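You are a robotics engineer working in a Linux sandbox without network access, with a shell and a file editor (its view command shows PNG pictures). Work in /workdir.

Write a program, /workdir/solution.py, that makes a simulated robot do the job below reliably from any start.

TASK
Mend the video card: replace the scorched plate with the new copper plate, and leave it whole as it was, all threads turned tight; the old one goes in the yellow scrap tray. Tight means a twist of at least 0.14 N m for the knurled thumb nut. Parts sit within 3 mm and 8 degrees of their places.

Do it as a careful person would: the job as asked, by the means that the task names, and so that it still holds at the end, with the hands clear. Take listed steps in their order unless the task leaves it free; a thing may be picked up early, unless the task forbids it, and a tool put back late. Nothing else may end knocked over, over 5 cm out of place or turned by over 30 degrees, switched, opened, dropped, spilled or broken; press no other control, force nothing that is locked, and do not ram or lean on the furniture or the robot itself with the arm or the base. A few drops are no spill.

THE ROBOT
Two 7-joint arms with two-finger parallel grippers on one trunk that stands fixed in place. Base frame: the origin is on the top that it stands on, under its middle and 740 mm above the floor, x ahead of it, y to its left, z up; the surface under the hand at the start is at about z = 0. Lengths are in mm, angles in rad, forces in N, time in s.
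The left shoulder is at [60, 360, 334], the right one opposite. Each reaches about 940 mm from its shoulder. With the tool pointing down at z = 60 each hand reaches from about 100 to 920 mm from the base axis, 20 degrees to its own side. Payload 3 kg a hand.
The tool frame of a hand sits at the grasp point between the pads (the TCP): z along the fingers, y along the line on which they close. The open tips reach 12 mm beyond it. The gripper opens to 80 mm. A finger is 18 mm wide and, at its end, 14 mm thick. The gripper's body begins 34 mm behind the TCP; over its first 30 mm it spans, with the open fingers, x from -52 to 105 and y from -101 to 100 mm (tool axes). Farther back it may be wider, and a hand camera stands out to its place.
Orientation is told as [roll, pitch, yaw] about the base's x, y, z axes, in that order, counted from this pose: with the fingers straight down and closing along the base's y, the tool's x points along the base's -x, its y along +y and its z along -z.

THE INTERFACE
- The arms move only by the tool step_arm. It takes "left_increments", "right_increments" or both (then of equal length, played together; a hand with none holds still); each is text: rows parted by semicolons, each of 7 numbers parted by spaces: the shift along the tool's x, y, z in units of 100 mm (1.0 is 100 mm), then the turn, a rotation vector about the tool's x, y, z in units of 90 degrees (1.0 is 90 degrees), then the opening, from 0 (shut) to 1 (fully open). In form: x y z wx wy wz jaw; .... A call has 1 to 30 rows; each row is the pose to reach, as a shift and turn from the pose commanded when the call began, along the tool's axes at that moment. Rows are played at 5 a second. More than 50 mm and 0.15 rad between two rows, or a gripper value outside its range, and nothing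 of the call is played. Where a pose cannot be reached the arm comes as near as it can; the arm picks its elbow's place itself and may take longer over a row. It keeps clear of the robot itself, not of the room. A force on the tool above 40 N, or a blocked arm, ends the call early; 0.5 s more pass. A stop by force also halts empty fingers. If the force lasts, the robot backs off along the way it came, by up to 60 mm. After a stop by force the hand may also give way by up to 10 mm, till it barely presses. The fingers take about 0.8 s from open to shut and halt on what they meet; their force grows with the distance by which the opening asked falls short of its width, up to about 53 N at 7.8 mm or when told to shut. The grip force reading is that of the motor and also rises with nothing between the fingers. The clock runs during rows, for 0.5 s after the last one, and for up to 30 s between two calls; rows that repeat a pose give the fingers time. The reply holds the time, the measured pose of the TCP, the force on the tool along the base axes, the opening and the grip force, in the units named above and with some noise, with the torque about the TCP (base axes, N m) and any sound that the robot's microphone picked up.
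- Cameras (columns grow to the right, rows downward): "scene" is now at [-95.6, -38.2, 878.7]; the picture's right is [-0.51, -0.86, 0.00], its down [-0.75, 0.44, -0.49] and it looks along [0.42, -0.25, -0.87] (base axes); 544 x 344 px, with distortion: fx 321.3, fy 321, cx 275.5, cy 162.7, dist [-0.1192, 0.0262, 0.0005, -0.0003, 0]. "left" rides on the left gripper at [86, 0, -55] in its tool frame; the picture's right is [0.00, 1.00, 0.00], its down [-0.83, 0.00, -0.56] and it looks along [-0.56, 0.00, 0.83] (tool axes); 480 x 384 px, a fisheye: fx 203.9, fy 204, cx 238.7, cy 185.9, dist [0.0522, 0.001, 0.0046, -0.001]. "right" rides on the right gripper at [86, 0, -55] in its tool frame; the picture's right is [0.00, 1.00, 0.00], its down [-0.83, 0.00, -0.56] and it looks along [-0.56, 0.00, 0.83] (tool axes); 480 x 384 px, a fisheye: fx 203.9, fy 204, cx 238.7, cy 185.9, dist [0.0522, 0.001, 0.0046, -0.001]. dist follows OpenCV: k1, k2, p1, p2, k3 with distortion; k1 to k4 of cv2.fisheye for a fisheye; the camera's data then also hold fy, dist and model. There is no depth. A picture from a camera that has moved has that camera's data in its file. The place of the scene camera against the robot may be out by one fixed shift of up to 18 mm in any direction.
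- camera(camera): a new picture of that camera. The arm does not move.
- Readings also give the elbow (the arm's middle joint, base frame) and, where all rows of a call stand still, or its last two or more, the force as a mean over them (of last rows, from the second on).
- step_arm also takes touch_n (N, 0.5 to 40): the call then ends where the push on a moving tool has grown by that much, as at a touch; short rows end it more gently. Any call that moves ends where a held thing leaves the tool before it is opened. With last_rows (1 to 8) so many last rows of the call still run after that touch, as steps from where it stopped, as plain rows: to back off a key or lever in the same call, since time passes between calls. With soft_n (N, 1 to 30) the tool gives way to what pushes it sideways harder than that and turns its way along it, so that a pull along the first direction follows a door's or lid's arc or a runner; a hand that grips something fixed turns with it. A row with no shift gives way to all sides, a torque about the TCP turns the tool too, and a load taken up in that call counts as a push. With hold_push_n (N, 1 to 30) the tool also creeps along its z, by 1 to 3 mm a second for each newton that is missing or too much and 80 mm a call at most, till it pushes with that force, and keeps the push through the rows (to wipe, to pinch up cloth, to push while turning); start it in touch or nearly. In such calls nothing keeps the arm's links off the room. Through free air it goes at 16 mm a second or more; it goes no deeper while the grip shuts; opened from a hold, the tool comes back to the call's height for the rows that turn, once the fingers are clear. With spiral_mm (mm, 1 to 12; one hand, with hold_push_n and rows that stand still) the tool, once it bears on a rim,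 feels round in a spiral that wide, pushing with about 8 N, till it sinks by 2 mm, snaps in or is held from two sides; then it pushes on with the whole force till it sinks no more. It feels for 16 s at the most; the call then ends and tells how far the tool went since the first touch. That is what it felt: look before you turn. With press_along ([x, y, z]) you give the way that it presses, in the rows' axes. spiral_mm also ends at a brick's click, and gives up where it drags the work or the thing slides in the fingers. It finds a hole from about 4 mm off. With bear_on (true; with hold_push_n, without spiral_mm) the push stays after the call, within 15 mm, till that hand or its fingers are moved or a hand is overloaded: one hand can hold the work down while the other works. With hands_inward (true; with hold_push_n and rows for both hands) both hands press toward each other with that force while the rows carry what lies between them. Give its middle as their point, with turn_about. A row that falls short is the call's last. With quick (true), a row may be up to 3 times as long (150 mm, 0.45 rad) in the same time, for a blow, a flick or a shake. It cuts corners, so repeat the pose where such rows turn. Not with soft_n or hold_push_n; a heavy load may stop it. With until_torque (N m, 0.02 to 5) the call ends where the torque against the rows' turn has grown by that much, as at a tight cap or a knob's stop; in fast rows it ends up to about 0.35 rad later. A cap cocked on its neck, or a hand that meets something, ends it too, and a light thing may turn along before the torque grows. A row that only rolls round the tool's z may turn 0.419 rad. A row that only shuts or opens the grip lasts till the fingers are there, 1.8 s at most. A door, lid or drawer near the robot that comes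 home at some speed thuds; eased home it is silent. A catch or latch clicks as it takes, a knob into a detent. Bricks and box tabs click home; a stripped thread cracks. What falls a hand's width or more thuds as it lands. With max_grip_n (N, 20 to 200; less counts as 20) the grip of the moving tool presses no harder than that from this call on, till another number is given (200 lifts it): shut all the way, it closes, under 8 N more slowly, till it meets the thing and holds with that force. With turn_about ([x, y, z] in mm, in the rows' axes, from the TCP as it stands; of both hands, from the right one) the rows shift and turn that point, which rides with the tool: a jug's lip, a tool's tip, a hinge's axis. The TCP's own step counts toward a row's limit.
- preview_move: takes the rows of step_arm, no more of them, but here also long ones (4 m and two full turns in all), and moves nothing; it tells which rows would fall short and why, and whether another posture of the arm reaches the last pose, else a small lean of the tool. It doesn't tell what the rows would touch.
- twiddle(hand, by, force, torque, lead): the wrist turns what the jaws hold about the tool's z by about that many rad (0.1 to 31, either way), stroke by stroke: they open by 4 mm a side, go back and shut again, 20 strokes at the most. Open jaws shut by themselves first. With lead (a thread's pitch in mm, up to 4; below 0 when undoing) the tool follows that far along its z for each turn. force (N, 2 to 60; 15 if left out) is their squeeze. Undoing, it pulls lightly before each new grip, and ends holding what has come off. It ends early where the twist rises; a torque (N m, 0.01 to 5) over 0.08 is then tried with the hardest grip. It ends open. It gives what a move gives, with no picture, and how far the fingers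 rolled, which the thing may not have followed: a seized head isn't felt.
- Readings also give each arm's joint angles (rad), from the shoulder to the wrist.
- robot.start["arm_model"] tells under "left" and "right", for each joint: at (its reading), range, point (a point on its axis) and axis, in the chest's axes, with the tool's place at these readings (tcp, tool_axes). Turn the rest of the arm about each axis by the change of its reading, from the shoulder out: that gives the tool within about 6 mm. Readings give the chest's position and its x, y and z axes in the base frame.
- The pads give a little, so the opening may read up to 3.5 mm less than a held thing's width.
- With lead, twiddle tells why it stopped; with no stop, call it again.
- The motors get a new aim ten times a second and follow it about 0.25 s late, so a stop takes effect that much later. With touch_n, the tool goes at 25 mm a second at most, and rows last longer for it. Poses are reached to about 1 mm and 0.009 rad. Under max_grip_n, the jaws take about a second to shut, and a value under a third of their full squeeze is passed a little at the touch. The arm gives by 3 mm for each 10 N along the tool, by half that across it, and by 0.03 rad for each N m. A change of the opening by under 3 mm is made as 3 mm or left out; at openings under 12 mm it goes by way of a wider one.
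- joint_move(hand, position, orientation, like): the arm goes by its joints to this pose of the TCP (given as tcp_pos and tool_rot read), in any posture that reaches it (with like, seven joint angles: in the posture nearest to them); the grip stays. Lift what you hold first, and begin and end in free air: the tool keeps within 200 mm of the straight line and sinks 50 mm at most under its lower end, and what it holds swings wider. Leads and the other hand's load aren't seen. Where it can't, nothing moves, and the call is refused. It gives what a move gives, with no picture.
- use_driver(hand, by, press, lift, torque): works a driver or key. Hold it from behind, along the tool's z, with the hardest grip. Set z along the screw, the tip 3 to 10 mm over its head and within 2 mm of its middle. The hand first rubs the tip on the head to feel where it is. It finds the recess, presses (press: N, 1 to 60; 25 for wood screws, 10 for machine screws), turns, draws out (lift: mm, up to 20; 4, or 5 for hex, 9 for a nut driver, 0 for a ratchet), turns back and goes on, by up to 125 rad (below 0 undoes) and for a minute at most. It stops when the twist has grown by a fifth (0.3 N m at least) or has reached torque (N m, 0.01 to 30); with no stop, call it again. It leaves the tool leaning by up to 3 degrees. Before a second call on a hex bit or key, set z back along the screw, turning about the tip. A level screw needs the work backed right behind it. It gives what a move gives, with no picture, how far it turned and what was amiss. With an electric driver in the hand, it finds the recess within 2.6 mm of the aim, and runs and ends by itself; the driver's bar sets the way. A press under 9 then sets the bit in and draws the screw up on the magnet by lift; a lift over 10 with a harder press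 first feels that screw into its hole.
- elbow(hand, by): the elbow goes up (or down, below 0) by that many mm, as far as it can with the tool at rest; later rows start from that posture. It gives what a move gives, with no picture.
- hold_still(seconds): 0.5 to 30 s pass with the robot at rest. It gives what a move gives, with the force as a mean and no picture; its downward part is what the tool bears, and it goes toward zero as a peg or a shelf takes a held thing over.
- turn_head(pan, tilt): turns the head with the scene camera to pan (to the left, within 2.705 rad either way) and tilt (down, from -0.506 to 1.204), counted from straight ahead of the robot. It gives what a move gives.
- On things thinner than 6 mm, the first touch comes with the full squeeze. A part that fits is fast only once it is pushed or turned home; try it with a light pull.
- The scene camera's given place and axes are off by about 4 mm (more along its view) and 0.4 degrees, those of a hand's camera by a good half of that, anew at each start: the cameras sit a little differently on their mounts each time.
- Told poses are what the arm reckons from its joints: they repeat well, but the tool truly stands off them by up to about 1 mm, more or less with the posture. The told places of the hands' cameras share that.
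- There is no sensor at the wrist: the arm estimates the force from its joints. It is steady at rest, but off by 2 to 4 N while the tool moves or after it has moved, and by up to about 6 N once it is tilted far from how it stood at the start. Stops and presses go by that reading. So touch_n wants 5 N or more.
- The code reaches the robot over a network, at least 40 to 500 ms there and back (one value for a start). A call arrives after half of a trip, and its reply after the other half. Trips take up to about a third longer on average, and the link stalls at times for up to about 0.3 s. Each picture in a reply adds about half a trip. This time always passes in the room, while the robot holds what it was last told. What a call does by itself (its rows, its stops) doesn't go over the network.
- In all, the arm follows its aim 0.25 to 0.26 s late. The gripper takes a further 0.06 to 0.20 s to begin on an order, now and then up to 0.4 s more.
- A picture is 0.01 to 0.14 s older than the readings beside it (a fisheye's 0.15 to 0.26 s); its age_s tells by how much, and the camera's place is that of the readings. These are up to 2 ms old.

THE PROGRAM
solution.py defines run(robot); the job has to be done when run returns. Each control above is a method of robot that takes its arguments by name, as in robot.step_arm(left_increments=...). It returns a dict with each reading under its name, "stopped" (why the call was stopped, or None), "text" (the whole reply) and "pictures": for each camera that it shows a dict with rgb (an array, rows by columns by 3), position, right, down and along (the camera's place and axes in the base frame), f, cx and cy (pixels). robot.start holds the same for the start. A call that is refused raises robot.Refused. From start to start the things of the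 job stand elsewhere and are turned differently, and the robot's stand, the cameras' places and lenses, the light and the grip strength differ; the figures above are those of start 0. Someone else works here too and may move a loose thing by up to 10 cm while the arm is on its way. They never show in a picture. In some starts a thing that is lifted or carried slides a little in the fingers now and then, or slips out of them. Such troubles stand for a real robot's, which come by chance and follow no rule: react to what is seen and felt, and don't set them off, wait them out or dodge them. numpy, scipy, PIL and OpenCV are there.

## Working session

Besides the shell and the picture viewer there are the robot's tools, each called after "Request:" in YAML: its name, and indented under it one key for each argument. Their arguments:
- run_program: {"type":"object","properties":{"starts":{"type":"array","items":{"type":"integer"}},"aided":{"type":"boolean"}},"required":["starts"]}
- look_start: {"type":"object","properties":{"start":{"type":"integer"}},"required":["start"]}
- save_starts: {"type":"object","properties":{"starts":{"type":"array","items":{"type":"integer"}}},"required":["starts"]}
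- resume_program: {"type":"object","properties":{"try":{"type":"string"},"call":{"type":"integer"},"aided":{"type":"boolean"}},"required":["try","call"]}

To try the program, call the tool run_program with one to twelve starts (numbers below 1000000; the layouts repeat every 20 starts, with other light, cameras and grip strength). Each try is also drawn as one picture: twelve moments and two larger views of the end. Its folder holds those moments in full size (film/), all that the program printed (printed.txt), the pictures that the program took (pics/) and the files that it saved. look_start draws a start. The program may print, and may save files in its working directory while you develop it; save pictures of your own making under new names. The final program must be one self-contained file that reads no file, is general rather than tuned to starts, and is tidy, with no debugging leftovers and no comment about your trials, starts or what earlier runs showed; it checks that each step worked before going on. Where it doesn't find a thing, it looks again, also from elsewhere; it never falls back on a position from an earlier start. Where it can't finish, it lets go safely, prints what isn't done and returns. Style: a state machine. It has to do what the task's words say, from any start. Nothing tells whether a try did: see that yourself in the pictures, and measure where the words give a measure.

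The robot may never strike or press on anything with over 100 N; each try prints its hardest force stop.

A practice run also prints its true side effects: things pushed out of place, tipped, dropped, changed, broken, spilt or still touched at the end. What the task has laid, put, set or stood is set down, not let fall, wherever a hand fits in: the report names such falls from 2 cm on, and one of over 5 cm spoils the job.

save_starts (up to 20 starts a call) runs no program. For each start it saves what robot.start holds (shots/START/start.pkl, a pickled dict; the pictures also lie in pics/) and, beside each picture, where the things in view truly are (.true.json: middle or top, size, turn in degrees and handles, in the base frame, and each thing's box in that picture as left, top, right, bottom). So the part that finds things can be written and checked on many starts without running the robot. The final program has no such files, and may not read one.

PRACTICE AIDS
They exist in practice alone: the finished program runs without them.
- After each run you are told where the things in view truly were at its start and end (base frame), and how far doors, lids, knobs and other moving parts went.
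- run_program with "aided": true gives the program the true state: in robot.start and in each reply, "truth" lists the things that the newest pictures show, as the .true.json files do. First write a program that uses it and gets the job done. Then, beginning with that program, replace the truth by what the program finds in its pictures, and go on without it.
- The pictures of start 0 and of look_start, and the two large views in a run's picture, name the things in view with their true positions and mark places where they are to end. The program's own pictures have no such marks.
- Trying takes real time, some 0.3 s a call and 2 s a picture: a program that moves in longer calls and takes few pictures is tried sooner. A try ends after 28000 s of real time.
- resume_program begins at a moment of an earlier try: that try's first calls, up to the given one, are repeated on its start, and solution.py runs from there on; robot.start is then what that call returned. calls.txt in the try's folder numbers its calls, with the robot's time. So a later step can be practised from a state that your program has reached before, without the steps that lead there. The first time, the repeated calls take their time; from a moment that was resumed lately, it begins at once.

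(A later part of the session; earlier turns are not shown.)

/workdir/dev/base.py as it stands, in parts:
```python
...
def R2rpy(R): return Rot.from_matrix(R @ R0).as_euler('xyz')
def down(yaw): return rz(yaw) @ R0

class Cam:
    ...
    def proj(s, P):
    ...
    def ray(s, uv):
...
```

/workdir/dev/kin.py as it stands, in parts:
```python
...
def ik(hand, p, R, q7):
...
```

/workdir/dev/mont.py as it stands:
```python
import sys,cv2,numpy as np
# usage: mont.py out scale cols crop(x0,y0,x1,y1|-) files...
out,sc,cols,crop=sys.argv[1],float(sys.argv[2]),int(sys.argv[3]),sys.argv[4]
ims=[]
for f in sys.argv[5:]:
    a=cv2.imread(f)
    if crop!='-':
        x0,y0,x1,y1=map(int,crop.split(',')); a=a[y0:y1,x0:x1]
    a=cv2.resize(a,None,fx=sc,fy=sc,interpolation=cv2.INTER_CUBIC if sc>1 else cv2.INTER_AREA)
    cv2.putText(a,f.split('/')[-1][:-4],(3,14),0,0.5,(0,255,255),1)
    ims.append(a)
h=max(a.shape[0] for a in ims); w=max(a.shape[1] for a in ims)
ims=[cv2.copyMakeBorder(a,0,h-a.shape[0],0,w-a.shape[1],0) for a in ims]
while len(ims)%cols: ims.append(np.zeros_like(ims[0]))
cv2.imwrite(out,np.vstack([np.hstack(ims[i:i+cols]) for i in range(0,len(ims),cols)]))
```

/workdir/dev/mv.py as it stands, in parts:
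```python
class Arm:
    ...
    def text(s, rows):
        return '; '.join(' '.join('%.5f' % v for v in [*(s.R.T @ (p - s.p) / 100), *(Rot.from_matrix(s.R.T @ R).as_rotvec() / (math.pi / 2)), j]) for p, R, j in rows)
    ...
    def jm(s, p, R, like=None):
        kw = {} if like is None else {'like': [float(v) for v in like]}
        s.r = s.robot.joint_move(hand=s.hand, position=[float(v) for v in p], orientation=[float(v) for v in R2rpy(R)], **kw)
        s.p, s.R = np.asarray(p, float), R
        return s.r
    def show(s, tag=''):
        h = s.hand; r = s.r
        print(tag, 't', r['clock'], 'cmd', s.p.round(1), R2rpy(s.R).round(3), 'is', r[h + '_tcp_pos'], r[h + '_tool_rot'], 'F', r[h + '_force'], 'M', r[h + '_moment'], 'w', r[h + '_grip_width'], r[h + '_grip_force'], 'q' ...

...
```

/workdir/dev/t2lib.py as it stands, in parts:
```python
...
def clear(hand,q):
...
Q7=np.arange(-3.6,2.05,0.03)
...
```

Request:
run_program:
  starts: [11,7]
  aided: true

```text
start 11: the program ran to its end; ended at 25 s after 22 calls; force stops 0; side effects: none; picture: runs/007_start11/film.png
truly, at the start (base frame, mm): copper plate middle [142.0, -541.0, 16.0], turned -72.0 degrees; wide heat sink middle [245.0, -380.0, 30.0], turned -90.0 degrees; card fan middle [245.0, -347.0, 42.0], turned -90.0 degrees; card fan middle [245.0, -413.0, 42.0], turned -90.0 degrees; fan shroud middle [245.0, -380.0, 37.0], turned -90.0 degrees; knurled thumb nut middle [245.0, -294.0, 64.0], turned -90.0 degrees; knurled thumb nut middle [245.0, -466.0, 64.0], turned -90.0 degrees; yellow scrap tray top [366.0, -668.0, 4.0], turned 90.0 degrees; video card leaflet middle [530.0, -334.0, 133.0], turned -79.0 degrees; yellow scrap tray middle [366.0, -668.0,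 12.0], turned -90.0 degrees; white keycap middle [339.0, 92.0, 6.0], turned -83.0 degrees; plate holder middle [154.0, -578.0, 7.0], turned -72.0 degrees; yellow keycap middle [341.0, 141.0, 6.0], turned -84.0 degrees; red keycap middle [285.0, 89.0, 6.0], turned -94.0 degrees
truly, at the end (base frame, mm): wide heat sink middle [245.0, -380.0, 30.0], turned -90.0 degrees; card fan middle [245.0, -347.0, 42.0], turned -90.0 degrees; card fan middle [245.0, -413.0, 42.0], turned -90.0 degrees; fan shroud middle [245.0, -380.0, 37.0], turned -90.0 degrees; knurled thumb nut middle [245.0, -294.0, 64.0], turned -90.0 degrees; scorched plate middle [245.0, -380.0, 17.0], turned -90.0 degrees; video card leaflet middle [530.0, -334.0, 133.0], turned -79.0 degrees; yellow scrap tray middle [366.0, -668.0, 12.0], turned -90.0 degrees; red keycap middle [285.0, 89.0, 6.0], turned -94.0 degrees; white keycap middle [339.0, 92.0, 6.0], turned -83.0 degrees; green keycap middle [235.0, 90.0, 6.0], turned -4.0 degrees; yellow keycap middle [341.0, 141.0, 6.0], turned -84.0 degrees; orange keycap middle [287.0, 142.0, 6.0], turned -4.0 degrees
n t 16.6 cmd [ 245. -294.   68.] [ 0.   0.  -2.5] is [245.5, -293.8, 68.4] [0.004, -0.003, -2.499] F [0.7, -0.7, -0.6] M [-0.09, 0.05, 0.14] w 36.3 0.1 q [1.148, 0.188, -1.079, 2.896, -2.337, -0.225, -1.358]
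roll t 17.6 cmd [ 245. -294.   68.] [0.    0.    2.784] is [245.5, -293.8, 68.6] [0.001, -0.001, -2.522] F [1.8, -1.4, 2.1] M [0.11, 0.24, 0.16] w 36.3 0.1 q [1.148, 0.187, -1.084, 2.897, -2.334, -0.225, -1.342]
     like [ 1.148  0.188 -1.079  2.896 -2.337 -0.225 -0.358] dt 1.0 real 0.7 | stopped (right hand): the arm was blocked (arm near the robot's body); the commanded pose is now the measured one stopped (right hand): the arm was blocked (arm near the robot's body); the commanded pose is now the
roll REFUSED it found no way there; nothing moved
roll REFUSED it found no way there; nothing moved
roll REFUSED it found no way there; nothing moved
roll t 18.8 cmd [ 245. -294.   68.] [ 0.     0.    -2.499] is [245.3, -294.1, 67.6] [0.003, -0.002, -2.498] F [0.7, -1.3, 0.3] M [0.07, 0.06, 0.29] w 36.3 0.1 q [1.122, 0.187, -1.059, 2.897, -2.327, -0.22, -1.375]
     like [ 1.148  0.188 -1.079  2.896 -2.337 -0.225 -1.358] dt 1.2 real 0.6 | None stops so far: 1
STOP stopped in row 1 (right hand): the arm was blocked (arm near the robot's body); the commanded pose is now the measured one
step roll t 19.5 cmd [ 245.3 -294.2   67.7] [ 3.0e-03 -2.0e-03 -2.5e+00] is [245.3, -294.2, 67.7] [0.003, -0.002, -2.5] F [-0.4, 0.0, -0.1] M [-0.08, -0.02, 0.18] w 36.3 0.1 q [1.122, 0.187, -1.059, 2.897, -2.328, -0.218, -1.374]
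stopped in row 1 (right hand): the arm was blocked (arm near the robot's body); the commanded pose is now the measured one
STOP stopped in row 1 (right hand): the arm was blocked (arm near the robot's body); the commanded pose is now the measured one
step roll t 20.2 cmd [ 245.2 -294.1   67.7] [ 3.000e-03 -2.000e-03 -2.498e+00] is [245.2, -294.1, 67.7] [0.003, -0.002, -2.498] F [-0.3, 0.0, -0.1] M [-0.07, -0.02, 0.18] w 36.3 0.0 q [1.122, 0.187, -1.059, 2.897, -2.328, -0.22, -1.374]
stopped in row 1 (right hand): the arm was blocked (arm near the robot's body); the commanded pose is now the measured one
table t 24.9 cmd [ 330. -294.    5.] [ 2.0e-03 -2.0e-03 -2.5e+00] is [326.0, -296.3, 12.8] [0.0, -0.007, -2.499] F [-10.9, -9.8, 24.6] M [-0.23, 0.02, -0.23] w 36.0 0.0 q [0.311, 0.449, -0.197, 2.539, -2.683, -0.187, -0.962]
     like [ 0.283  0.476 -0.146  2.513 -2.755 -0.171 -0.87 ] dt 3.5 real 2.4 | None stops so far: 3
real end 1798830477.1574488

start 7: the program crashed; ended at 12 s after 7 calls; force stops 0; side effects: none; picture: runs/007_start7/film.png
truly, at the start (base frame, mm): copper plate middle [172.0, -136.0, 16.0], turned -95.0 degrees; wide heat sink middle [195.0, 70.0, 30.0], turned -90.0 degrees; card fan middle [195.0, 103.0, 42.0], turned -90.0 degrees; card fan middle [195.0, 37.0, 42.0], turned -90.0 degrees; fan shroud middle [195.0, 70.0, 37.0], turned -90.0 degrees; knurled thumb nut middle [195.0, 156.0, 64.0], turned -90.0 degrees; knurled thumb nut middle [195.0, -16.0, 64.0], turned -90.0 degrees; yellow scrap tray top [316.0, -218.0, 4.0], turned 90.0 degrees; video card leaflet middle [541.0, 123.0, 133.0], turned -77.0 degrees; yellow scrap tray middle [316.0, -218.0, 12.0], turned -90.0 degrees; screen care kit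 leaflet middle [901.0, 60.0, 133.0], turned 90.0 degrees
truly, at the end (base frame, mm): copper plate middle [172.0, -136.0, 16.0], turned -95.0 degrees; wide heat sink middle [195.0, 70.0, 30.0], turned -90.0 degrees; card fan middle [195.0, 103.0, 42.0], turned -90.0 degrees; card fan middle [195.0, 37.0, 42.0], turned -90.0 degrees; fan shroud middle [195.0, 70.0, 37.0], turned -90.0 degrees; knurled thumb nut middle [195.0, 156.0, 64.0], turned -90.0 degrees; knurled thumb nut middle [195.0, -16.0, 64.0], turned -90.0 degrees; yellow scrap tray top [316.0, -218.0, 4.0], turned 90.0 degrees; plate holder middle [169.0, -175.0, 7.0], turned -95.0 degrees; video card leaflet middle [541.0, 123.0, 133.0], turned -77.0 degrees; yellow scrap tray middle [316.0, -218.0, 12.0], turned -90.0 degrees; screen care kit leaflet middle [901.0, 60.0, 133.0], turned 90.0 degrees
real start 1798830457.3071687
mast t 6.0 cmd [ 200. -100.  300.] [ 0.  -0.6  2.6] is [200.4, -100.0, 299.5] [-0.003, -0.598, 2.606] F [-0.5, 0.4, 0.0] M [0.04, -0.14, -0.02] w 80.0 0.1 q [0.393, -0.73, 0.318, 2.803, 0.763, 1.405, -2.271]
     like [ 0.361 -0.737  0.345  2.8    0.776  1.422 -2.28 ] dt 4.6 real 2.9 | None head pan, tilt: [0.096, 1.213]
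mast t 7.7 cmd [ 150. -100.  200.] [ 0.  -0.6  2.6] is [149.9, -100.0, 200.3] [0.004, -0.602, 2.595] F [-0.9, 1.7, 1.3] M [-0.11, -0.29, 0.05] w 80.0 0.0 q [0.337, -0.714, 0.642, 3.0, 1.087, 1.236, -2.424]
     like [ 0.33  -0.718  0.653  3.     1.091  1.241 -2.43 ] dt 1.7 real 1.0 | None head pan, tilt: [0.096, 1.213]
mast t 11.3 cmd [   0. -130.  200.] [ 0.   -0.6   1.57] is [-0.1, -130.7, 199.8] [-0.003, -0.6, 1.571] F [-0.1, 1.0, 3.0] M [-0.23, -0.08, 0.06] w 80.0 0.1 q [1.778, -0.654, 0.515, 3.037, 2.819, -0.232, -2.138]
     like [ 1.768 -0.657  0.499  3.032  2.846 -0.23  -2.19 ] dt 3.6 real 2.3 | None head pan, tilt: [0.096, 1.213]
Traceback (most recent call last):
  File "solution.py", line 232, in run
    view([0, -130, 130], tiltR(1.57, -0.6), 'mast')
    ~~~~^^^^^^^^^^^^^^^^^^^^^^^^^^^^^^^^^^^^^^^^^^^
  File "solution.py", line 227, in view
    if tj(a, pos, R, q[sc.argmax()], tag): snap(robot, 'right', tag)
                       ~~~~~~~~~^^
ValueError: attempt to get argmax of an empty sequence
```

```bash
cd /workdir; cut -c1-300 runs/007_start11/printed.txt | head -22; P=runs/007_start7/pics; python3 dev/mont.py tmp/a.png 1.1 3 - $P/00[1-9]_right.png runs/007_start11/pics/0*[1-9]_right.png runs/007_start11/pics/0*[1-9]_scene.png
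```

```text
real start 1798830458.6085103
(19, -90, array([ 0.91, -0.2 , -0.87,  2.87,  2.77, -0.43, -1.17]), array([ 19.,  50., 226., 481., 199.]))
side t 3.6 cmd [ 300. -420.  250.] [ 0.     0.    -1.571] is [299.5, -420.1, 249.7] [0.002, -0.002, -1.572] F [0.2, -1.4, -1.8] M [0.3, -0.04, 0.2] w 80.0 0.1 q [0.325, -1.134, -0.665, 3.035, -0.639, 1.218, 1.827]
     like [ 0.296 -1.114 -0.634  3.036 -0.607  1.2    1.8  ] dt 3.6 real 2.4 | None head pan, tilt: [-0.674, 0.965]
flip t 9.8 cmd [ 260. -380.  110.] [ 0.     0.    -1.571] is [259.9, -380.1, 110.3] [0.002, 0.002, -1.572] F [2.8, -0.4, -1.5] M [0.14, 0.52, -0.01] w 80.0 0.0 q [1.492, 0.152, -1.752, 2.831, -2.71, -0.367, -2.236]
     like [ 1.475  0.157 -1.737  2.831 -2.7   -0.369 -2.25 ] dt 6.2 real 4.3 | None head pan, tilt: [-0.674, 0.965]
flip2 REFUSED it found no way there; nothing moved
right hand would fall short: row 1, 2, 3, 4, 5, 6, 7, 8 (row 1: the arm would meet the robot's body; short by 8.0 mm and 0.0 rad; no clear posture reaches the last pose from here; it does with the tool turned by [0.0, 0.524, 0.0] rad about the base axes)
down t 10.8 cmd [ 245. -380.   70.] [ 0.     0.    -1.571] is [260.0, -380.0, 109.3] [0.002, 0.002, -1.574] F [1.4, 0.3, -0.5] M [0.05, 0.25, 0.1] w 80.0 0.1 q [1.47, 0.148, -1.728, 2.831, -2.71, -0.363, -2.234]
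head pan, tilt: [-0.674, 0.965]
down t 11.6 cmd [ 245. -380.   36.] [ 0.     0.    -1.571] is [260.0, -380.1, 109.4] [0.002, 0.002, -1.574] F [1.5, 0.3, -0.4] M [0.06, 0.25, 0.1] w 80.0 0.0 q [1.47, 0.148, -1.728, 2.831, -2.71, -0.363, -2.234]
head pan, tilt: [-0.674, 0.965]
jm low REFUSED it found no way there; nothing moved
up t 12.8 cmd [ 245. -380.  110.] [ 0.     0.    -1.571] is [260.0, -380.1, 109.4] [0.002, 0.002, -1.574] F [1.5, 0.2, -0.4] M [0.06, 0.25, 0.09] w 80.0 0.0 q [1.47, 0.148, -1.728, 2.831, -2.71, -0.363, -2.234]
nut REFUSED it found no way there; nothing moved
nut t 15.4 cmd [ 245. -294.  110.] [ 0.   0.  -2.5] is [245.1, -294.0, 110.3] [0.002, -0.003, -2.501] F [1.7, -2.4, -1.8] M [0.3, 0.07, 0.04] w 80.0 0.1 q [1.962, 0.178, -1.796, 2.85, -2.655, -0.374, -0.935]
     like [ 1.985  0.154 -1.805  2.844 -2.71  -0.364 -0.87 ] dt 2.6 real 1.7 | None head pan, tilt: [-0.674, 0.965]
down t 16.6 cmd [ 245. -294.   68.] [ 0.   0.  -2.5] is [245.5, -293.8, 68.4] [0.004, -0.003, -2.499] F [0.7, -0.7, -0.6] M [-0.09, 0.05, 0.14] w 36.3 0.1 q [1.148, 0.188, -1.079, 2.896, -2.337, -0.225, -1.358]
roll t 17.6 cmd [ 245. -294.   68.] [0.    0.    2.784] is [245.5, -293.8, 68.6] [0.001, -0.001, -2.522] F [1.8, -1.4, 2.1] M [0.11, 0.24, 0.16] w 36.3 0.1 q [1.148, 0.187, -1.084, 2.897, -2.334, -0.225, -1.342]
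     like [ 1.148  0.188 -1.079  2.896 -2.337 -0.225 -0.358] dt 1.0 real 0.7 | stopped (right hand): the arm was blocked (arm near the robot's body); the commanded pose is now the measured one stopped (right hand): the arm was blocked (arm near the robot's body); the commanded pose is now the
roll REFUSED it found no way there; nothing moved
roll REFUSED it found no way there; nothing moved
```

View /workdir/tmp/a.png

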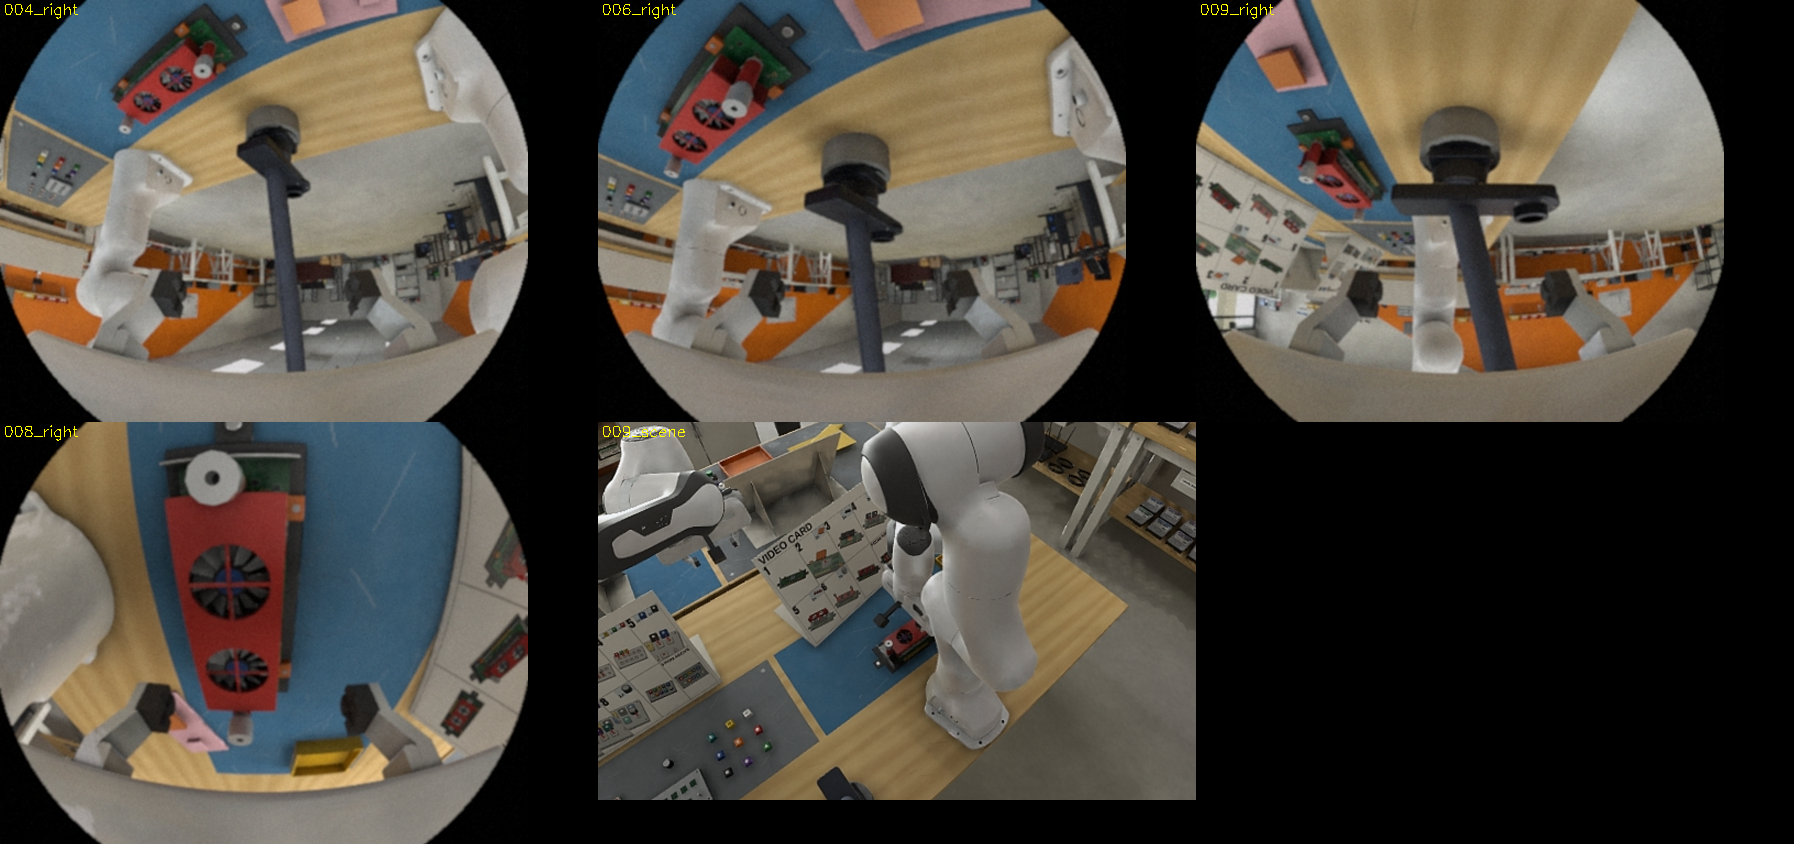

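```bash
cd /workdir; cat > dev/t3.py <<'EOF'
exec(open('dev/base.py').read()+open('dev/kin.py').read()+open('dev/t2lib.py').read())
np.set_printoptions(linewidth=200,suppress=True)
for q in ([1.492, 0.152, -1.752, 2.831, -2.71, -0.367, -2.236],[1.962, 0.178, -1.796, 2.85, -2.655, -0.374, -0.935],[1.148, 0.188, -1.079, 2.896, -2.337, -0.225, -1.358],[1.148, 0.188, -1.079, 2.896, -2.337, -0.225, -0.358],[1.148, 0.188, -1.079, 2.896, -2.337, -0.225, 0.642],[1.778, -0.654, 0.515, 3.037, 2.819, -0.232, -2.138],[0.337, -0.714, 0.642, 3.0, 1.087, 1.236, -2.424],[0.325, -1.134, -0.665, 3.035, -0.639, 1.218, 1.827]):
    print(clear('right',np.array([q])).round())
L=pickle.load(open('runs/007_start7/log.pkl','rb'))
ims=[]
for t,c,r in L:
    c=Cam(r['pictures']['right']); im=cv2.resize(c.rgb[:,:,::-1],None,fx=3,fy=3,interpolation=cv2.INTER_CUBIC)
    def line(P,col=(0,255,0)):
        u=(c.proj(P)+.5)*3; cv2.polylines(im,[u.astype(np.int32)],False,col,1)
    t=np.linspace(0,6.29,40)
    for z in (0,45): line(np.c_[50*np.cos(t),50*np.sin(t),t*0+z])
    for z in (100,125): line(np.array([[60,-20,z],[60,20,z],[-90,20,z],[-90,-20,z],[60,-20,z]]),(0,255,255))
    for dy in(-1,1): line(np.array([[-(z-125)*0.2+(dy*17 if abs(c.pos[0])<50 else 0),dy*17*(abs(c.pos[0])>50),z] for z in range(125,700,25)]),(255,0,255))
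    ims.append(im[200:1100,450:1100])
cv2.imwrite('tmp/a.png',np.hstack(ims))
EOF
python3 dev/t3.py
cat > dev/ex5.py <<'EOF'
import time, re
def run(robot):
    out = []
    def probe(a, way, start, d, R, n=26, st=4.0):
        rows = [(np.array(p, float), Q, 1.0) for p, Q in way] + [(np.array(start, float) + np.array(d) * st * i, R, 1.0) for i in range(n)]
        t = time.time()
        try: txt = robot.preview_move(**{a.hand + '_increments': a.text(rows)})['text']
        except robot.Refused as e: txt = 'REFUSED %s' % e
        m = re.search(r'\(row (\d+): (.*?);', txt)
        out.append((a.hand, a.r[a.hand + '_joint angles'], way, start, d, R, st, txt))
        print(a.hand, np.round(start), np.round(d, 2), round(math.degrees(R2rpy(R)[2])), (int(m.group(1)) - len(way) - 1, m.group(2)) if m else txt, round(time.time() - t, 2))
        pickle.dump(out, open('probe.pkl', 'wb'))
    def goto(a, p, R, q0):
        q = ik(a.hand, np.array(p, float), R, Q7); a.jm(p, R, q[np.abs(q - q0).sum(1).argmin()]); a.show()
    if robot.start['right_tcp_pos'][1] < -400:
        a = Arm(robot, 'right')
        for yaw in (180, 210, 240, 270):
            R = down(math.radians(yaw))
            goto(a, [300, -380, 130], R, [0, 0.25, -0.12, 2.7, -2.74, -0.2, -0.8 - math.radians(yaw - 180)])
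            for z in (27, 70, 110):
                for y in (-380, -440):
                    probe(a, [], [300, y, z], [-1, 0, 0], R, 30, 4.0)
    else:
        a = Arm(robot, 'left')
        for yaw in (0, 45, 90, 135, 180, 225):
            R = down(math.radians(yaw))
            goto(a, [250, 0, 130], R, [0.5, 0.4, 0.6, 2.5, -0.6, 0.4, 1.0 + -math.radians(yaw)*0.8])
            for z in (30, 70, 130):
                probe(a, [], [205, 0, z], [-1, 0, 0], R, 30, 4.0)
                probe(a, [([220, 200, z], R)], [30, 185, z], [0, -1, 0], R, 29, 4.0)
                probe(a, [], [145, 145, z], [-.7071, -.7071, 0], R, 30, 4.0)
EOF
cat dev/base.py dev/mv.py dev/kin.py dev/t2lib.py dev/ex5.py > solution.py
```

```text
[[ 16.  52. 267. 519. 179.]]
[[ 13. 107. 235. 463. 179.]]
[[ 16.  97. 241. 474. 137.]]
[[ 16.  69. 241. 484. 137.]]
[[ 16.  35. 241. 487. 137.]]
[[ 15.  82.  77. 346. 234.]]
[[ 71. 153. 160. 286. 235.]]
[[ 54. 178. 208. 452. 287.]]
```

Request:
run_program:
  starts: [11,7]
  aided: true

```text
start 11: the program ran to its end; ended at 11 s after 28 calls; force stops 0; side effects: none; picture: runs/008_start11/film.png
truly, at the start (base frame, mm): copper plate middle [142.0, -541.0, 16.0], turned -72.0 degrees; wide heat sink middle [245.0, -380.0, 30.0], turned -90.0 degrees; card fan middle [245.0, -347.0, 42.0], turned -90.0 degrees; card fan middle [245.0, -413.0, 42.0], turned -90.0 degrees; fan shroud middle [245.0, -380.0, 37.0], turned -90.0 degrees; knurled thumb nut middle [245.0, -294.0, 64.0], turned -90.0 degrees; knurled thumb nut middle [245.0, -466.0, 64.0], turned -90.0 degrees; yellow scrap tray top [366.0, -668.0, 4.0], turned 90.0 degrees; video card leaflet middle [530.0, -334.0, 133.0], turned -79.0 degrees; yellow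 scrap tray middle [366.0, -668.0, 12.0], turned -90.0 degrees; white keycap middle [339.0, 92.0, 6.0], turned -83.0 degrees; plate holder middle [154.0, -578.0, 7.0], turned -72.0 degrees; yellow keycap middle [341.0, 141.0, 6.0], turned -84.0 degrees; red keycap middle [285.0, 89.0, 6.0], turned -94.0 degrees
truly, at the end (base frame, mm): wide heat sink middle [245.0, -380.0, 30.0], turned -90.0 degrees; card fan middle [245.0, -347.0, 42.0], turned -90.0 degrees; card fan middle [245.0, -413.0, 42.0], turned -90.0 degrees; fan shroud middle [245.0, -380.0, 37.0], turned -90.0 degrees; knurled thumb nut middle [245.0, -294.0, 64.0], turned -90.0 degrees; knurled thumb nut middle [245.0, -466.0, 64.0], turned -90.0 degrees; yellow scrap tray top [366.0, -668.0, 4.0], turned 90.0 degrees; video card leaflet middle [530.0, -334.0, 133.0], turned -79.0 degrees; plate holder middle [154.0, -578.0, 7.0], turned -72.0 degrees; yellow scrap tray middle [366.0, -668.0, 12.0], turned -90.0 degrees; white keycap middle [339.0, 92.0, 6.0], turned -83.0 degrees; yellow keycap middle [341.0, 141.0, 6.0], turned -84.0 degrees; red keycap middle [285.0, 89.0, 6.0], turned -94.0 degrees
 meet the robot's body") 0.24
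right [ 300 -440   70] [-1  0  0] 180 (26, "the arm would meet the robot's body") 0.21
right [ 300 -380  110] [-1  0  0] 180 (12, "the arm would meet the robot's body") 0.28
right [ 300 -440  110] [-1  0  0] 180 (17, "the arm would meet the robot's body") 0.44
 t 6.6 cmd [ 300. -380.  130.] [ 0.     0.    -2.618] is [299.9, -379.6, 130.1] [-0.002, -0.002, -2.613] F [2.0, -0.4, -0.1] M [0.03, 0.22, 0.06] w 80.0 0.2 q [1.333, 0.178, -1.546, 2.698, -2.742, -0.473, -1.101]
right [ 300 -380   27] [-1  0  0] -150 (20, "the arm would meet the robot's body") 0.28
right [ 300 -440   27] [-1  0  0] -150 (19, "the arm would meet the robot's body") 0.32
right [ 300 -380   70] [-1  0  0] -150 (22, "the arm would meet the robot's body") 0.25
right [ 300 -440   70] [-1  0  0] -150 (19, "the arm would meet the robot's body") 0.26
right [ 300 -380  110] [-1  0  0] -150 (12, "the arm would meet the robot's body") 0.28
right [ 300 -440  110] [-1  0  0] -150 (17, "the arm would meet the robot's body") 0.25
 t 8.6 cmd [ 300. -380.  130.] [ 0.     0.    -2.094] is [299.7, -379.8, 129.9] [0.0, -0.002, -2.091] F [-0.1, -1.4, -1.2] M [0.19, -0.06, 0.18] w 80.0 0.1 q [1.33, 0.162, -1.532, 2.697, -2.775, -0.466, -1.583]
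right [ 300 -380   27] [-1  0  0] -120 (12, "the arm would meet the robot's body") 0.33
right [ 300 -440   27] [-1  0  0] -120 (15, "the arm would meet the robot's body") 0.35
right [ 300 -380   70] [-1  0  0] -120 (12, "the arm would meet the robot's body") 0.35
right [ 300 -440   70] [-1  0  0] -120 (15, "the arm would meet the robot's body") 0.31
right [ 300 -380  110] [-1  0  0] -120 (13, "the arm would meet the robot's body") 0.3
right [ 300 -440  110] [-1  0  0] -120 (16, "the arm would meet the robot's body") 0.27
 t 10.6 cmd [ 300. -380.  130.] [ 0.     0.    -1.571] is [300.0, -379.8, 130.0] [0.0, 0.0, -1.571] F [0.2, -0.2, -0.4] M [0.01, -0.03, 0.16] w 80.0 0.1 q [1.335, 0.171, -1.543, 2.698, -2.759, -0.469, -2.124]
right [ 300 -380   27] [-1  0  0] -90 (11, "the arm would meet the robot's body") 0.54
right [ 300 -440   27] [-1  0  0] -90 (18, "the arm would meet the robot's body") 0.33
right [ 300 -380   70] [-1  0  0] -90 (11, "the arm would meet the robot's body") 0.37
right [ 300 -440   70] [-1  0  0] -90 (18, "the arm would meet the robot's body") 0.29
right [ 300 -380  110] [-1  0  0] -90 (12, "the arm would meet the robot's body") 0.3
right [ 300 -440  110] [-1  0  0] -90 (17, "the arm would meet the robot's body") 0.24

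start 7: the program ran to its end; ended at 29 s after 60 calls; force stops 0; side effects: none; picture: runs/008_start7/film.png
truly, at the start (base frame, mm): copper plate middle [172.0, -136.0, 16.0], turned -95.0 degrees; wide heat sink middle [195.0, 70.0, 30.0], turned -90.0 degrees; card fan middle [195.0, 103.0, 42.0], turned -90.0 degrees; card fan middle [195.0, 37.0, 42.0], turned -90.0 degrees; fan shroud middle [195.0, 70.0, 37.0], turned -90.0 degrees; knurled thumb nut middle [195.0, 156.0, 64.0], turned -90.0 degrees; knurled thumb nut middle [195.0, -16.0, 64.0], turned -90.0 degrees; yellow scrap tray top [316.0, -218.0, 4.0], turned 90.0 degrees; video card leaflet middle [541.0, 123.0, 133.0], turned -77.0 degrees; yellow scrap tray middle [316.0, -218.0, 12.0], turned -90.0 degrees; screen care kit leaflet middle [901.0, 60.0, 133.0], turned 90.0 degrees
truly, at the end (base frame, mm): copper plate middle [172.0, -136.0, 16.0], turned -95.0 degrees; wide heat sink middle [195.0, 70.0, 30.0], turned -90.0 degrees; card fan middle [195.0, 103.0, 42.0], turned -90.0 degrees; card fan middle [195.0, 37.0, 42.0], turned -90.0 degrees; fan shroud middle [195.0, 70.0, 37.0], turned -90.0 degrees; knurled thumb nut middle [195.0, 156.0, 64.0], turned -90.0 degrees; knurled thumb nut middle [195.0, -16.0, 64.0], turned -90.0 degrees; yellow scrap tray top [316.0, -218.0, 4.0], turned 90.0 degrees; plate holder middle [169.0, -175.0, 7.0], turned -95.0 degrees; yellow scrap tray middle [316.0, -218.0, 12.0], turned -90.0 degrees; video card leaflet middle [541.0, 123.0, 133.0], turned -77.0 degrees
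row is in reach 0.36
left [ 30 185  30] [ 0 -1  0] 135 (-1, 'joint 4, 7 at its end (1 is at the shoulder)') 0.43
left [145 145  30] [-0.71 -0.71  0.  ] 135 (0, 'joint 3, 7 at its end (1 is at the shoulder)') 0.45
left [205   0  70] [-1  0  0] 135 every row is in reach 0.2
left [ 30 185  70] [ 0 -1  0] 135 (-1, "the arm would meet the robot's body") 0.47
left [145 145  70] [-0.71 -0.71  0.  ] 135 (0, "the arm would meet the robot's body") 0.47
left [205   0 130] [-1  0  0] 135 every row is in reach 0.37
left [ 30 185 130] [ 0 -1  0] 135 (-1, "the arm would meet the robot's body") 0.45
left [145 145 130] [-0.71 -0.71  0.  ] 135 (0, "the arm would meet the robot's body") 0.42
 t 23.5 cmd [250.   0. 130.] [0.    0.    3.142] is [250.1, 0.3, 129.6] [0.0, 0.0, -3.136] F [-0.8, 0.5, -0.3] M [-0.11, -0.07, -0.16] w 80.0 0.1 q [-0.527, 0.391, 1.487, 2.658, -0.756, 0.585, -1.518]
left [205   0  30] [-1  0  0] 180 every row is in reach 0.19
left [ 30 185  30] [ 0 -1  0] 180 (0, "the arm would meet the robot's body") 0.64
left [145 145  30] [-0.71 -0.71  0.  ] 180 (10, "the arm would meet the robot's body") 0.44
left [205   0  70] [-1  0  0] 180 every row is in reach 0.18
left [ 30 185  70] [ 0 -1  0] 180 (-1, "the arm would meet the robot's body") 0.44
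left [145 145  70] [-0.71 -0.71  0.  ] 180 (0, "the arm would meet the robot's body") 0.46
left [205   0 130] [-1  0  0] 180 every row is in reach 0.3
left [ 30 185 130] [ 0 -1  0] 180 (-1, "the arm would meet the robot's body") 0.42
left [145 145 130] [-0.71 -0.71  0.  ] 180 (0, "the arm would meet the robot's body") 0.42
 t 27.4 cmd [250.   0. 130.] [ 0.     0.    -2.356] is [250.0, -0.1, 130.0] [0.0, 0.0, -2.356] F [0.2, 1.4, 0.5] M [-0.14, 0.02, -0.09] w 80.0 0.0 q [-0.52, 0.295, 1.497, 2.674, -0.614, 0.527, -0.836]
left [205   0  30] [-1  0  0] -135 every row is in reach 0.53
left [ 30 185  30] [ 0 -1  0] -135 (0, "the arm would meet the robot's body") 0.69
left [145 145  30] [-0.71 -0.71  0.  ] -135 (10, "the arm would meet the robot's body") 0.44
left [205   0  70] [-1  0  0] -135 every row is in reach 0.2
left [ 30 185  70] [ 0 -1  0] -135 (-1, "the arm would meet the robot's body") 0.42
left [145 145  70] [-0.71 -0.71  0.  ] -135 (0, "the arm would meet the robot's body") 0.46
left [205   0 130] [-1  0  0] -135 every row is in reach 0.18
left [ 30 185 130] [ 0 -1  0] -135 (-1, "the arm would meet the robot's body") 0.42
left [145 145 130] [-0.71 -0.71  0.  ] -135 (0, "the arm would meet the robot's body") 0.4
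```

View /workdir/tmp/a.png

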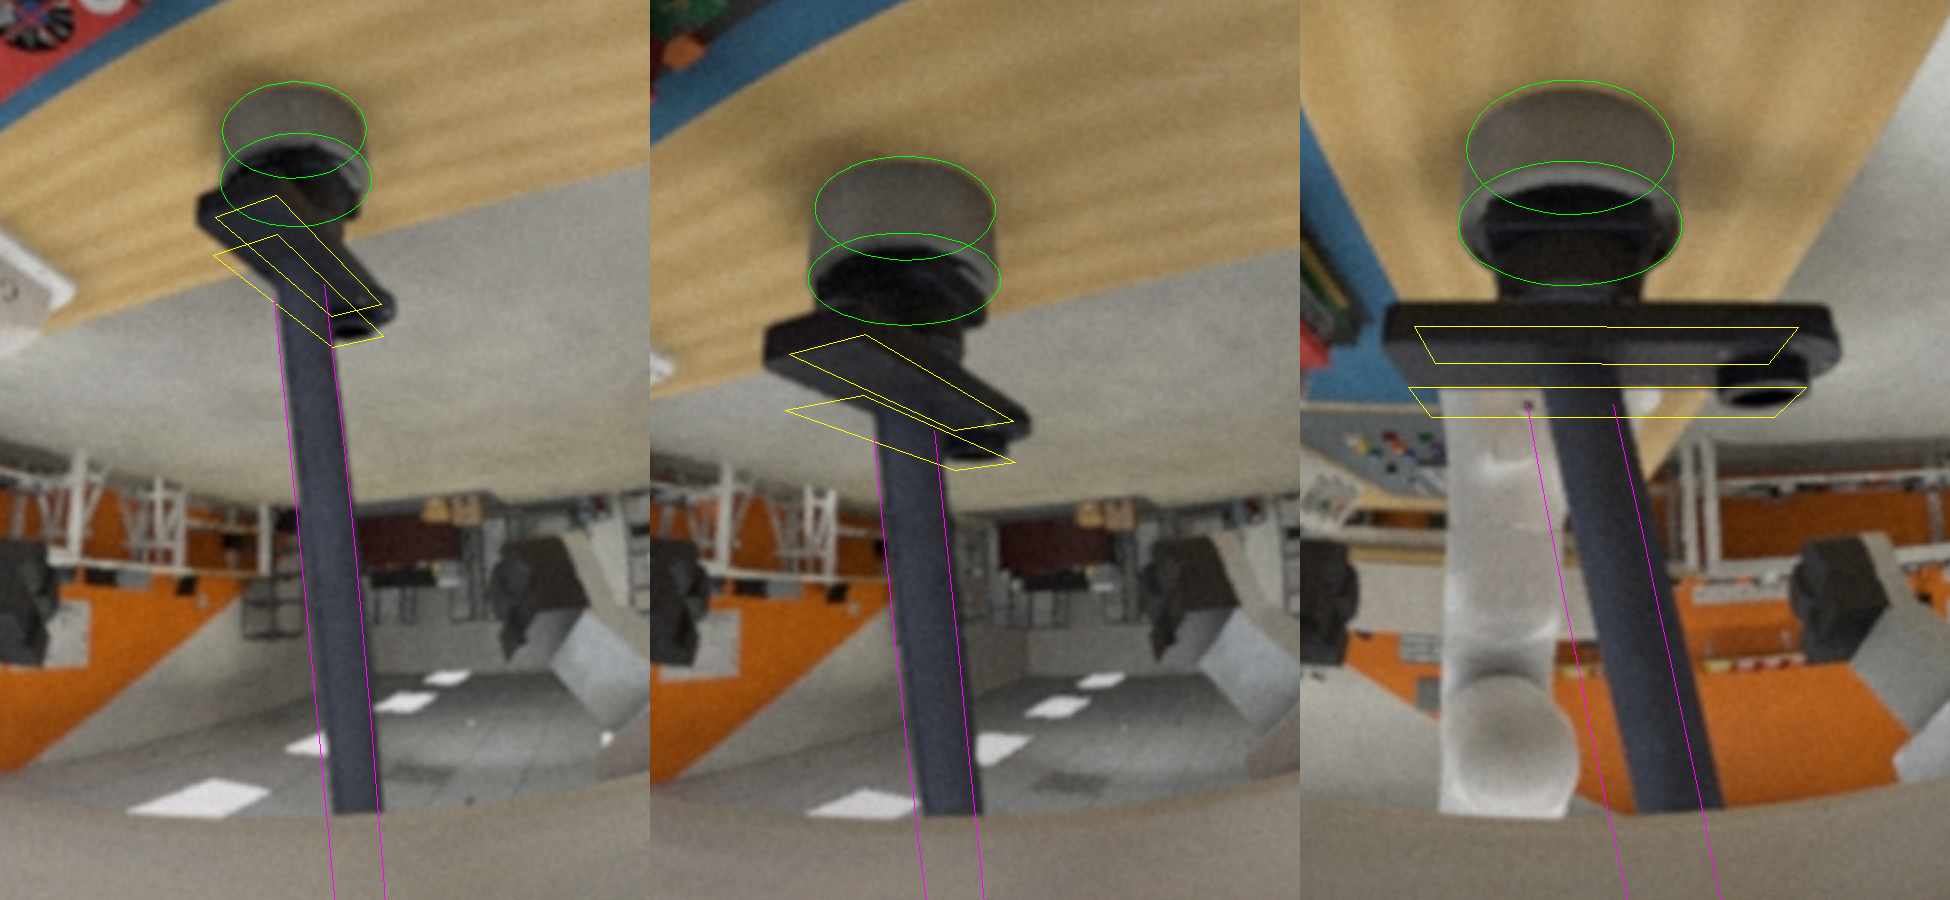

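```bash
cd /workdir; cut -c1-110 runs/008_start11/printed.txt | head -8; grep -v "^ t" runs/008_start7/printed.txt | sed 's/the arm would meet the//' | cut -c1-100 | awk 'NR<=36'; cat > dev/t3.py <<'EOF'
exec(open('dev/base.py').read()+open('dev/kin.py').read()+open('dev/t2lib.py').read())
np.set_printoptions(linewidth=200,suppress=True)
L=pickle.load(open('runs/007_start7/log.pkl','rb'))
cs=[Cam(r['pictures']['right']) for t,c,r in L]
def uv(k,x,y): return np.array([(x-650*k+450)/3-.5,(y+200)/3-.5])
def tri(obs):
    A=np.zeros((3,3));b=np.zeros(3)
    for k,x,y in obs:
        d=cs[k].ray(uv(k,x,y)); M=np.eye(3)-np.outer(d,d); A+=M; b+=M@cs[k].pos
    return np.linalg.solve(A,b).round()
print('bar front -y top',tri([(1,840,330),(2,1385,325)]),tri([(1,840,310),(2,1388,302)]))
print('bar rear -y',tri([(1,1028,418),(2,1835,332)]),tri([(1,1022,405),(2,1828,303)]))
print('knob',tri([(0,352,330),(1,980,453),(2,1765,395)]))
def onplane(k,x,y,ax,v):
    d=cs[k].ray(uv(k,x,y)); return (cs[k].pos+d*(v-cs[k].pos[ax])/d[ax]).round()
for p in ((1545,390),(1615,390),(1640,810),(1725,805)): print(onplane(2,*p,1,0))
for p in ((1388,302),(1385,325),(1828,303),(1832,330)): print(onplane(2,*p,1,-27))
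print(onplane(2,1400,385,1,27),onplane(2,1570,185,1,-40))
EOF
python3 dev/t3.py
```

```text
 t 4.6 cmd [ 300. -380.  130.] [0.    0.    3.142] is [299.9, -380.0, 130.3] [-0.003, -0.003, 3.138] F [0.4, 0
right [ 300 -380   27] [-1  0  0] 180 (23, "the arm would meet the robot's body") 0.29
right [ 300 -440   27] [-1  0  0] 180 (28, "the arm would meet the robot's body") 0.33
right [ 300 -380   70] [-1  0  0] 180 (21, "the arm would meet the robot's body") 0.24
right [ 300 -440   70] [-1  0  0] 180 (26, "the arm would meet the robot's body") 0.21
right [ 300 -380  110] [-1  0  0] 180 (12, "the arm would meet the robot's body") 0.28
right [ 300 -440  110] [-1  0  0] 180 (17, "the arm would meet the robot's body") 0.44
 t 6.6 cmd [ 300. -380.  130.] [ 0.     0.    -2.618] is [299.9, -379.6, 130.1] [-0.002, -0.002, -2.613] F [2.
left [205   0  30] [-1  0  0] 0 (18, " robot's body") 0.46
left [ 30 185  30] [ 0 -1  0] 0 (0, " robot's body") 0.7
left [145 145  30] [-0.71 -0.71  0.  ] 0 (19, " robot's body") 0.45
left [205   0  70] [-1  0  0] 0 (22, " robot's body") 0.39
left [ 30 185  70] [ 0 -1  0] 0 (-1, 'joint 4 at its end (1 is at the shoulder)') 0.45
left [145 145  70] [-0.71 -0.71  0.  ] 0 (0, 'joint 4 at its end (1 is at the shoulder)') 0.35
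left [205   0 130] [-1  0  0] 0 (26, " robot's body") 0.38
left [ 30 185 130] [ 0 -1  0] 0 (-1, 'joint 4 at its end (1 is at the shoulder)') 0.4
left [145 145 130] [-0.71 -0.71  0.  ] 0 (0, 'joint 4 at its end (1 is at the shoulder)') 0.36
left [205   0  30] [-1  0  0] 45 (26, " robot's body") 0.61
left [ 30 185  30] [ 0 -1  0] 45 (0, " robot's body") 0.74
left [145 145  30] [-0.71 -0.71  0.  ] 45 (17, " robot's body") 0.45
left [205   0  70] [-1  0  0] 45 (28, " robot's body") 0.38
left [ 30 185  70] [ 0 -1  0] 45 (-1, 'joint 4 at its end (1 is at the shoulder)') 0.43
left [145 145  70] [-0.71 -0.71  0.  ] 45 (0, 'joint 4 at its end (1 is at the shoulder)') 0.38
left [205   0 130] [-1  0  0] 45 every row is in reach 0.19
left [ 30 185 130] [ 0 -1  0] 45 (-1, 'joint 4 at its end (1 is at the shoulder)') 0.44
left [145 145 130] [-0.71 -0.71  0.  ] 45 (0, 'joint 4 at its end (1 is at the shoulder)') 0.39
left [205   0  30] [-1  0  0] 90 (19, " robot's body") 0.6
left [ 30 185  30] [ 0 -1  0] 90 (-1, " robot's body") 1.07
left [145 145  30] [-0.71 -0.71  0.  ] 90 (0, 'joint 3, 4, 7 at its end (1 is at the shoulder)') 0.3
left [205   0  70] [-1  0  0] 90 (23, " robot's body") 0.41
left [ 30 185  70] [ 0 -1  0] 90 (-1, " robot's body") 0.48
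left [145 145  70] [-0.71 -0.71  0.  ] 90 (0, " robot's body") 0.48
left [205   0 130] [-1  0  0] 90 (26, " robot's body") 0.39
left [ 30 185 130] [ 0 -1  0] 90 (-1, " robot's body") 0.43
left [145 145 130] [-0.71 -0.71  0.  ] 90 (0, " robot's body") 0.46
left [205   0  30] [-1  0  0] 135 every row is in reach 0.36
left [ 30 185  30] [ 0 -1  0] 135 (-1, 'joint 4, 7 at its end (1 is at the shoulder)') 0.43
left [145 145  30] [-0.71 -0.71  0.  ] 135 (0, 'joint 3, 7 at its end (1 is at the shoulder)') 0.45
left [205   0  70] [-1  0  0] 135 every row is in reach 0.2
left [ 30 185  70] [ 0 -1  0] 135 (-1, " robot's body") 0.47
left [145 145  70] [-0.71 -0.71  0.  ] 135 (0, " robot's body") 0.47
left [205   0 130] [-1  0  0] 135 every row is in reach 0.37
left [ 30 185 130] [ 0 -1  0] 135 (-1, " robot's body") 0.45
left [145 145 130] [-0.71 -0.71  0.  ] 135 (0, " robot's body") 0.42
bar front -y top [ 72. -18. 100.] [ 72. -18.  91.]
bar rear -y [-105.  -23.   99.] [-105.  -20.   87.]
knob [-79.  -1. 120.]
[ 10.   0. 119.]
[-18.   0. 119.]
[-25.   0. 279.]
[-57.   0. 280.]
[ 70. -27.  93.]
[ 70. -27. 102.]
[-102.  -27.   92.]
[-101.  -27.  104.]
[ 78.  27. 108.] [  0. -40.  49.]
```

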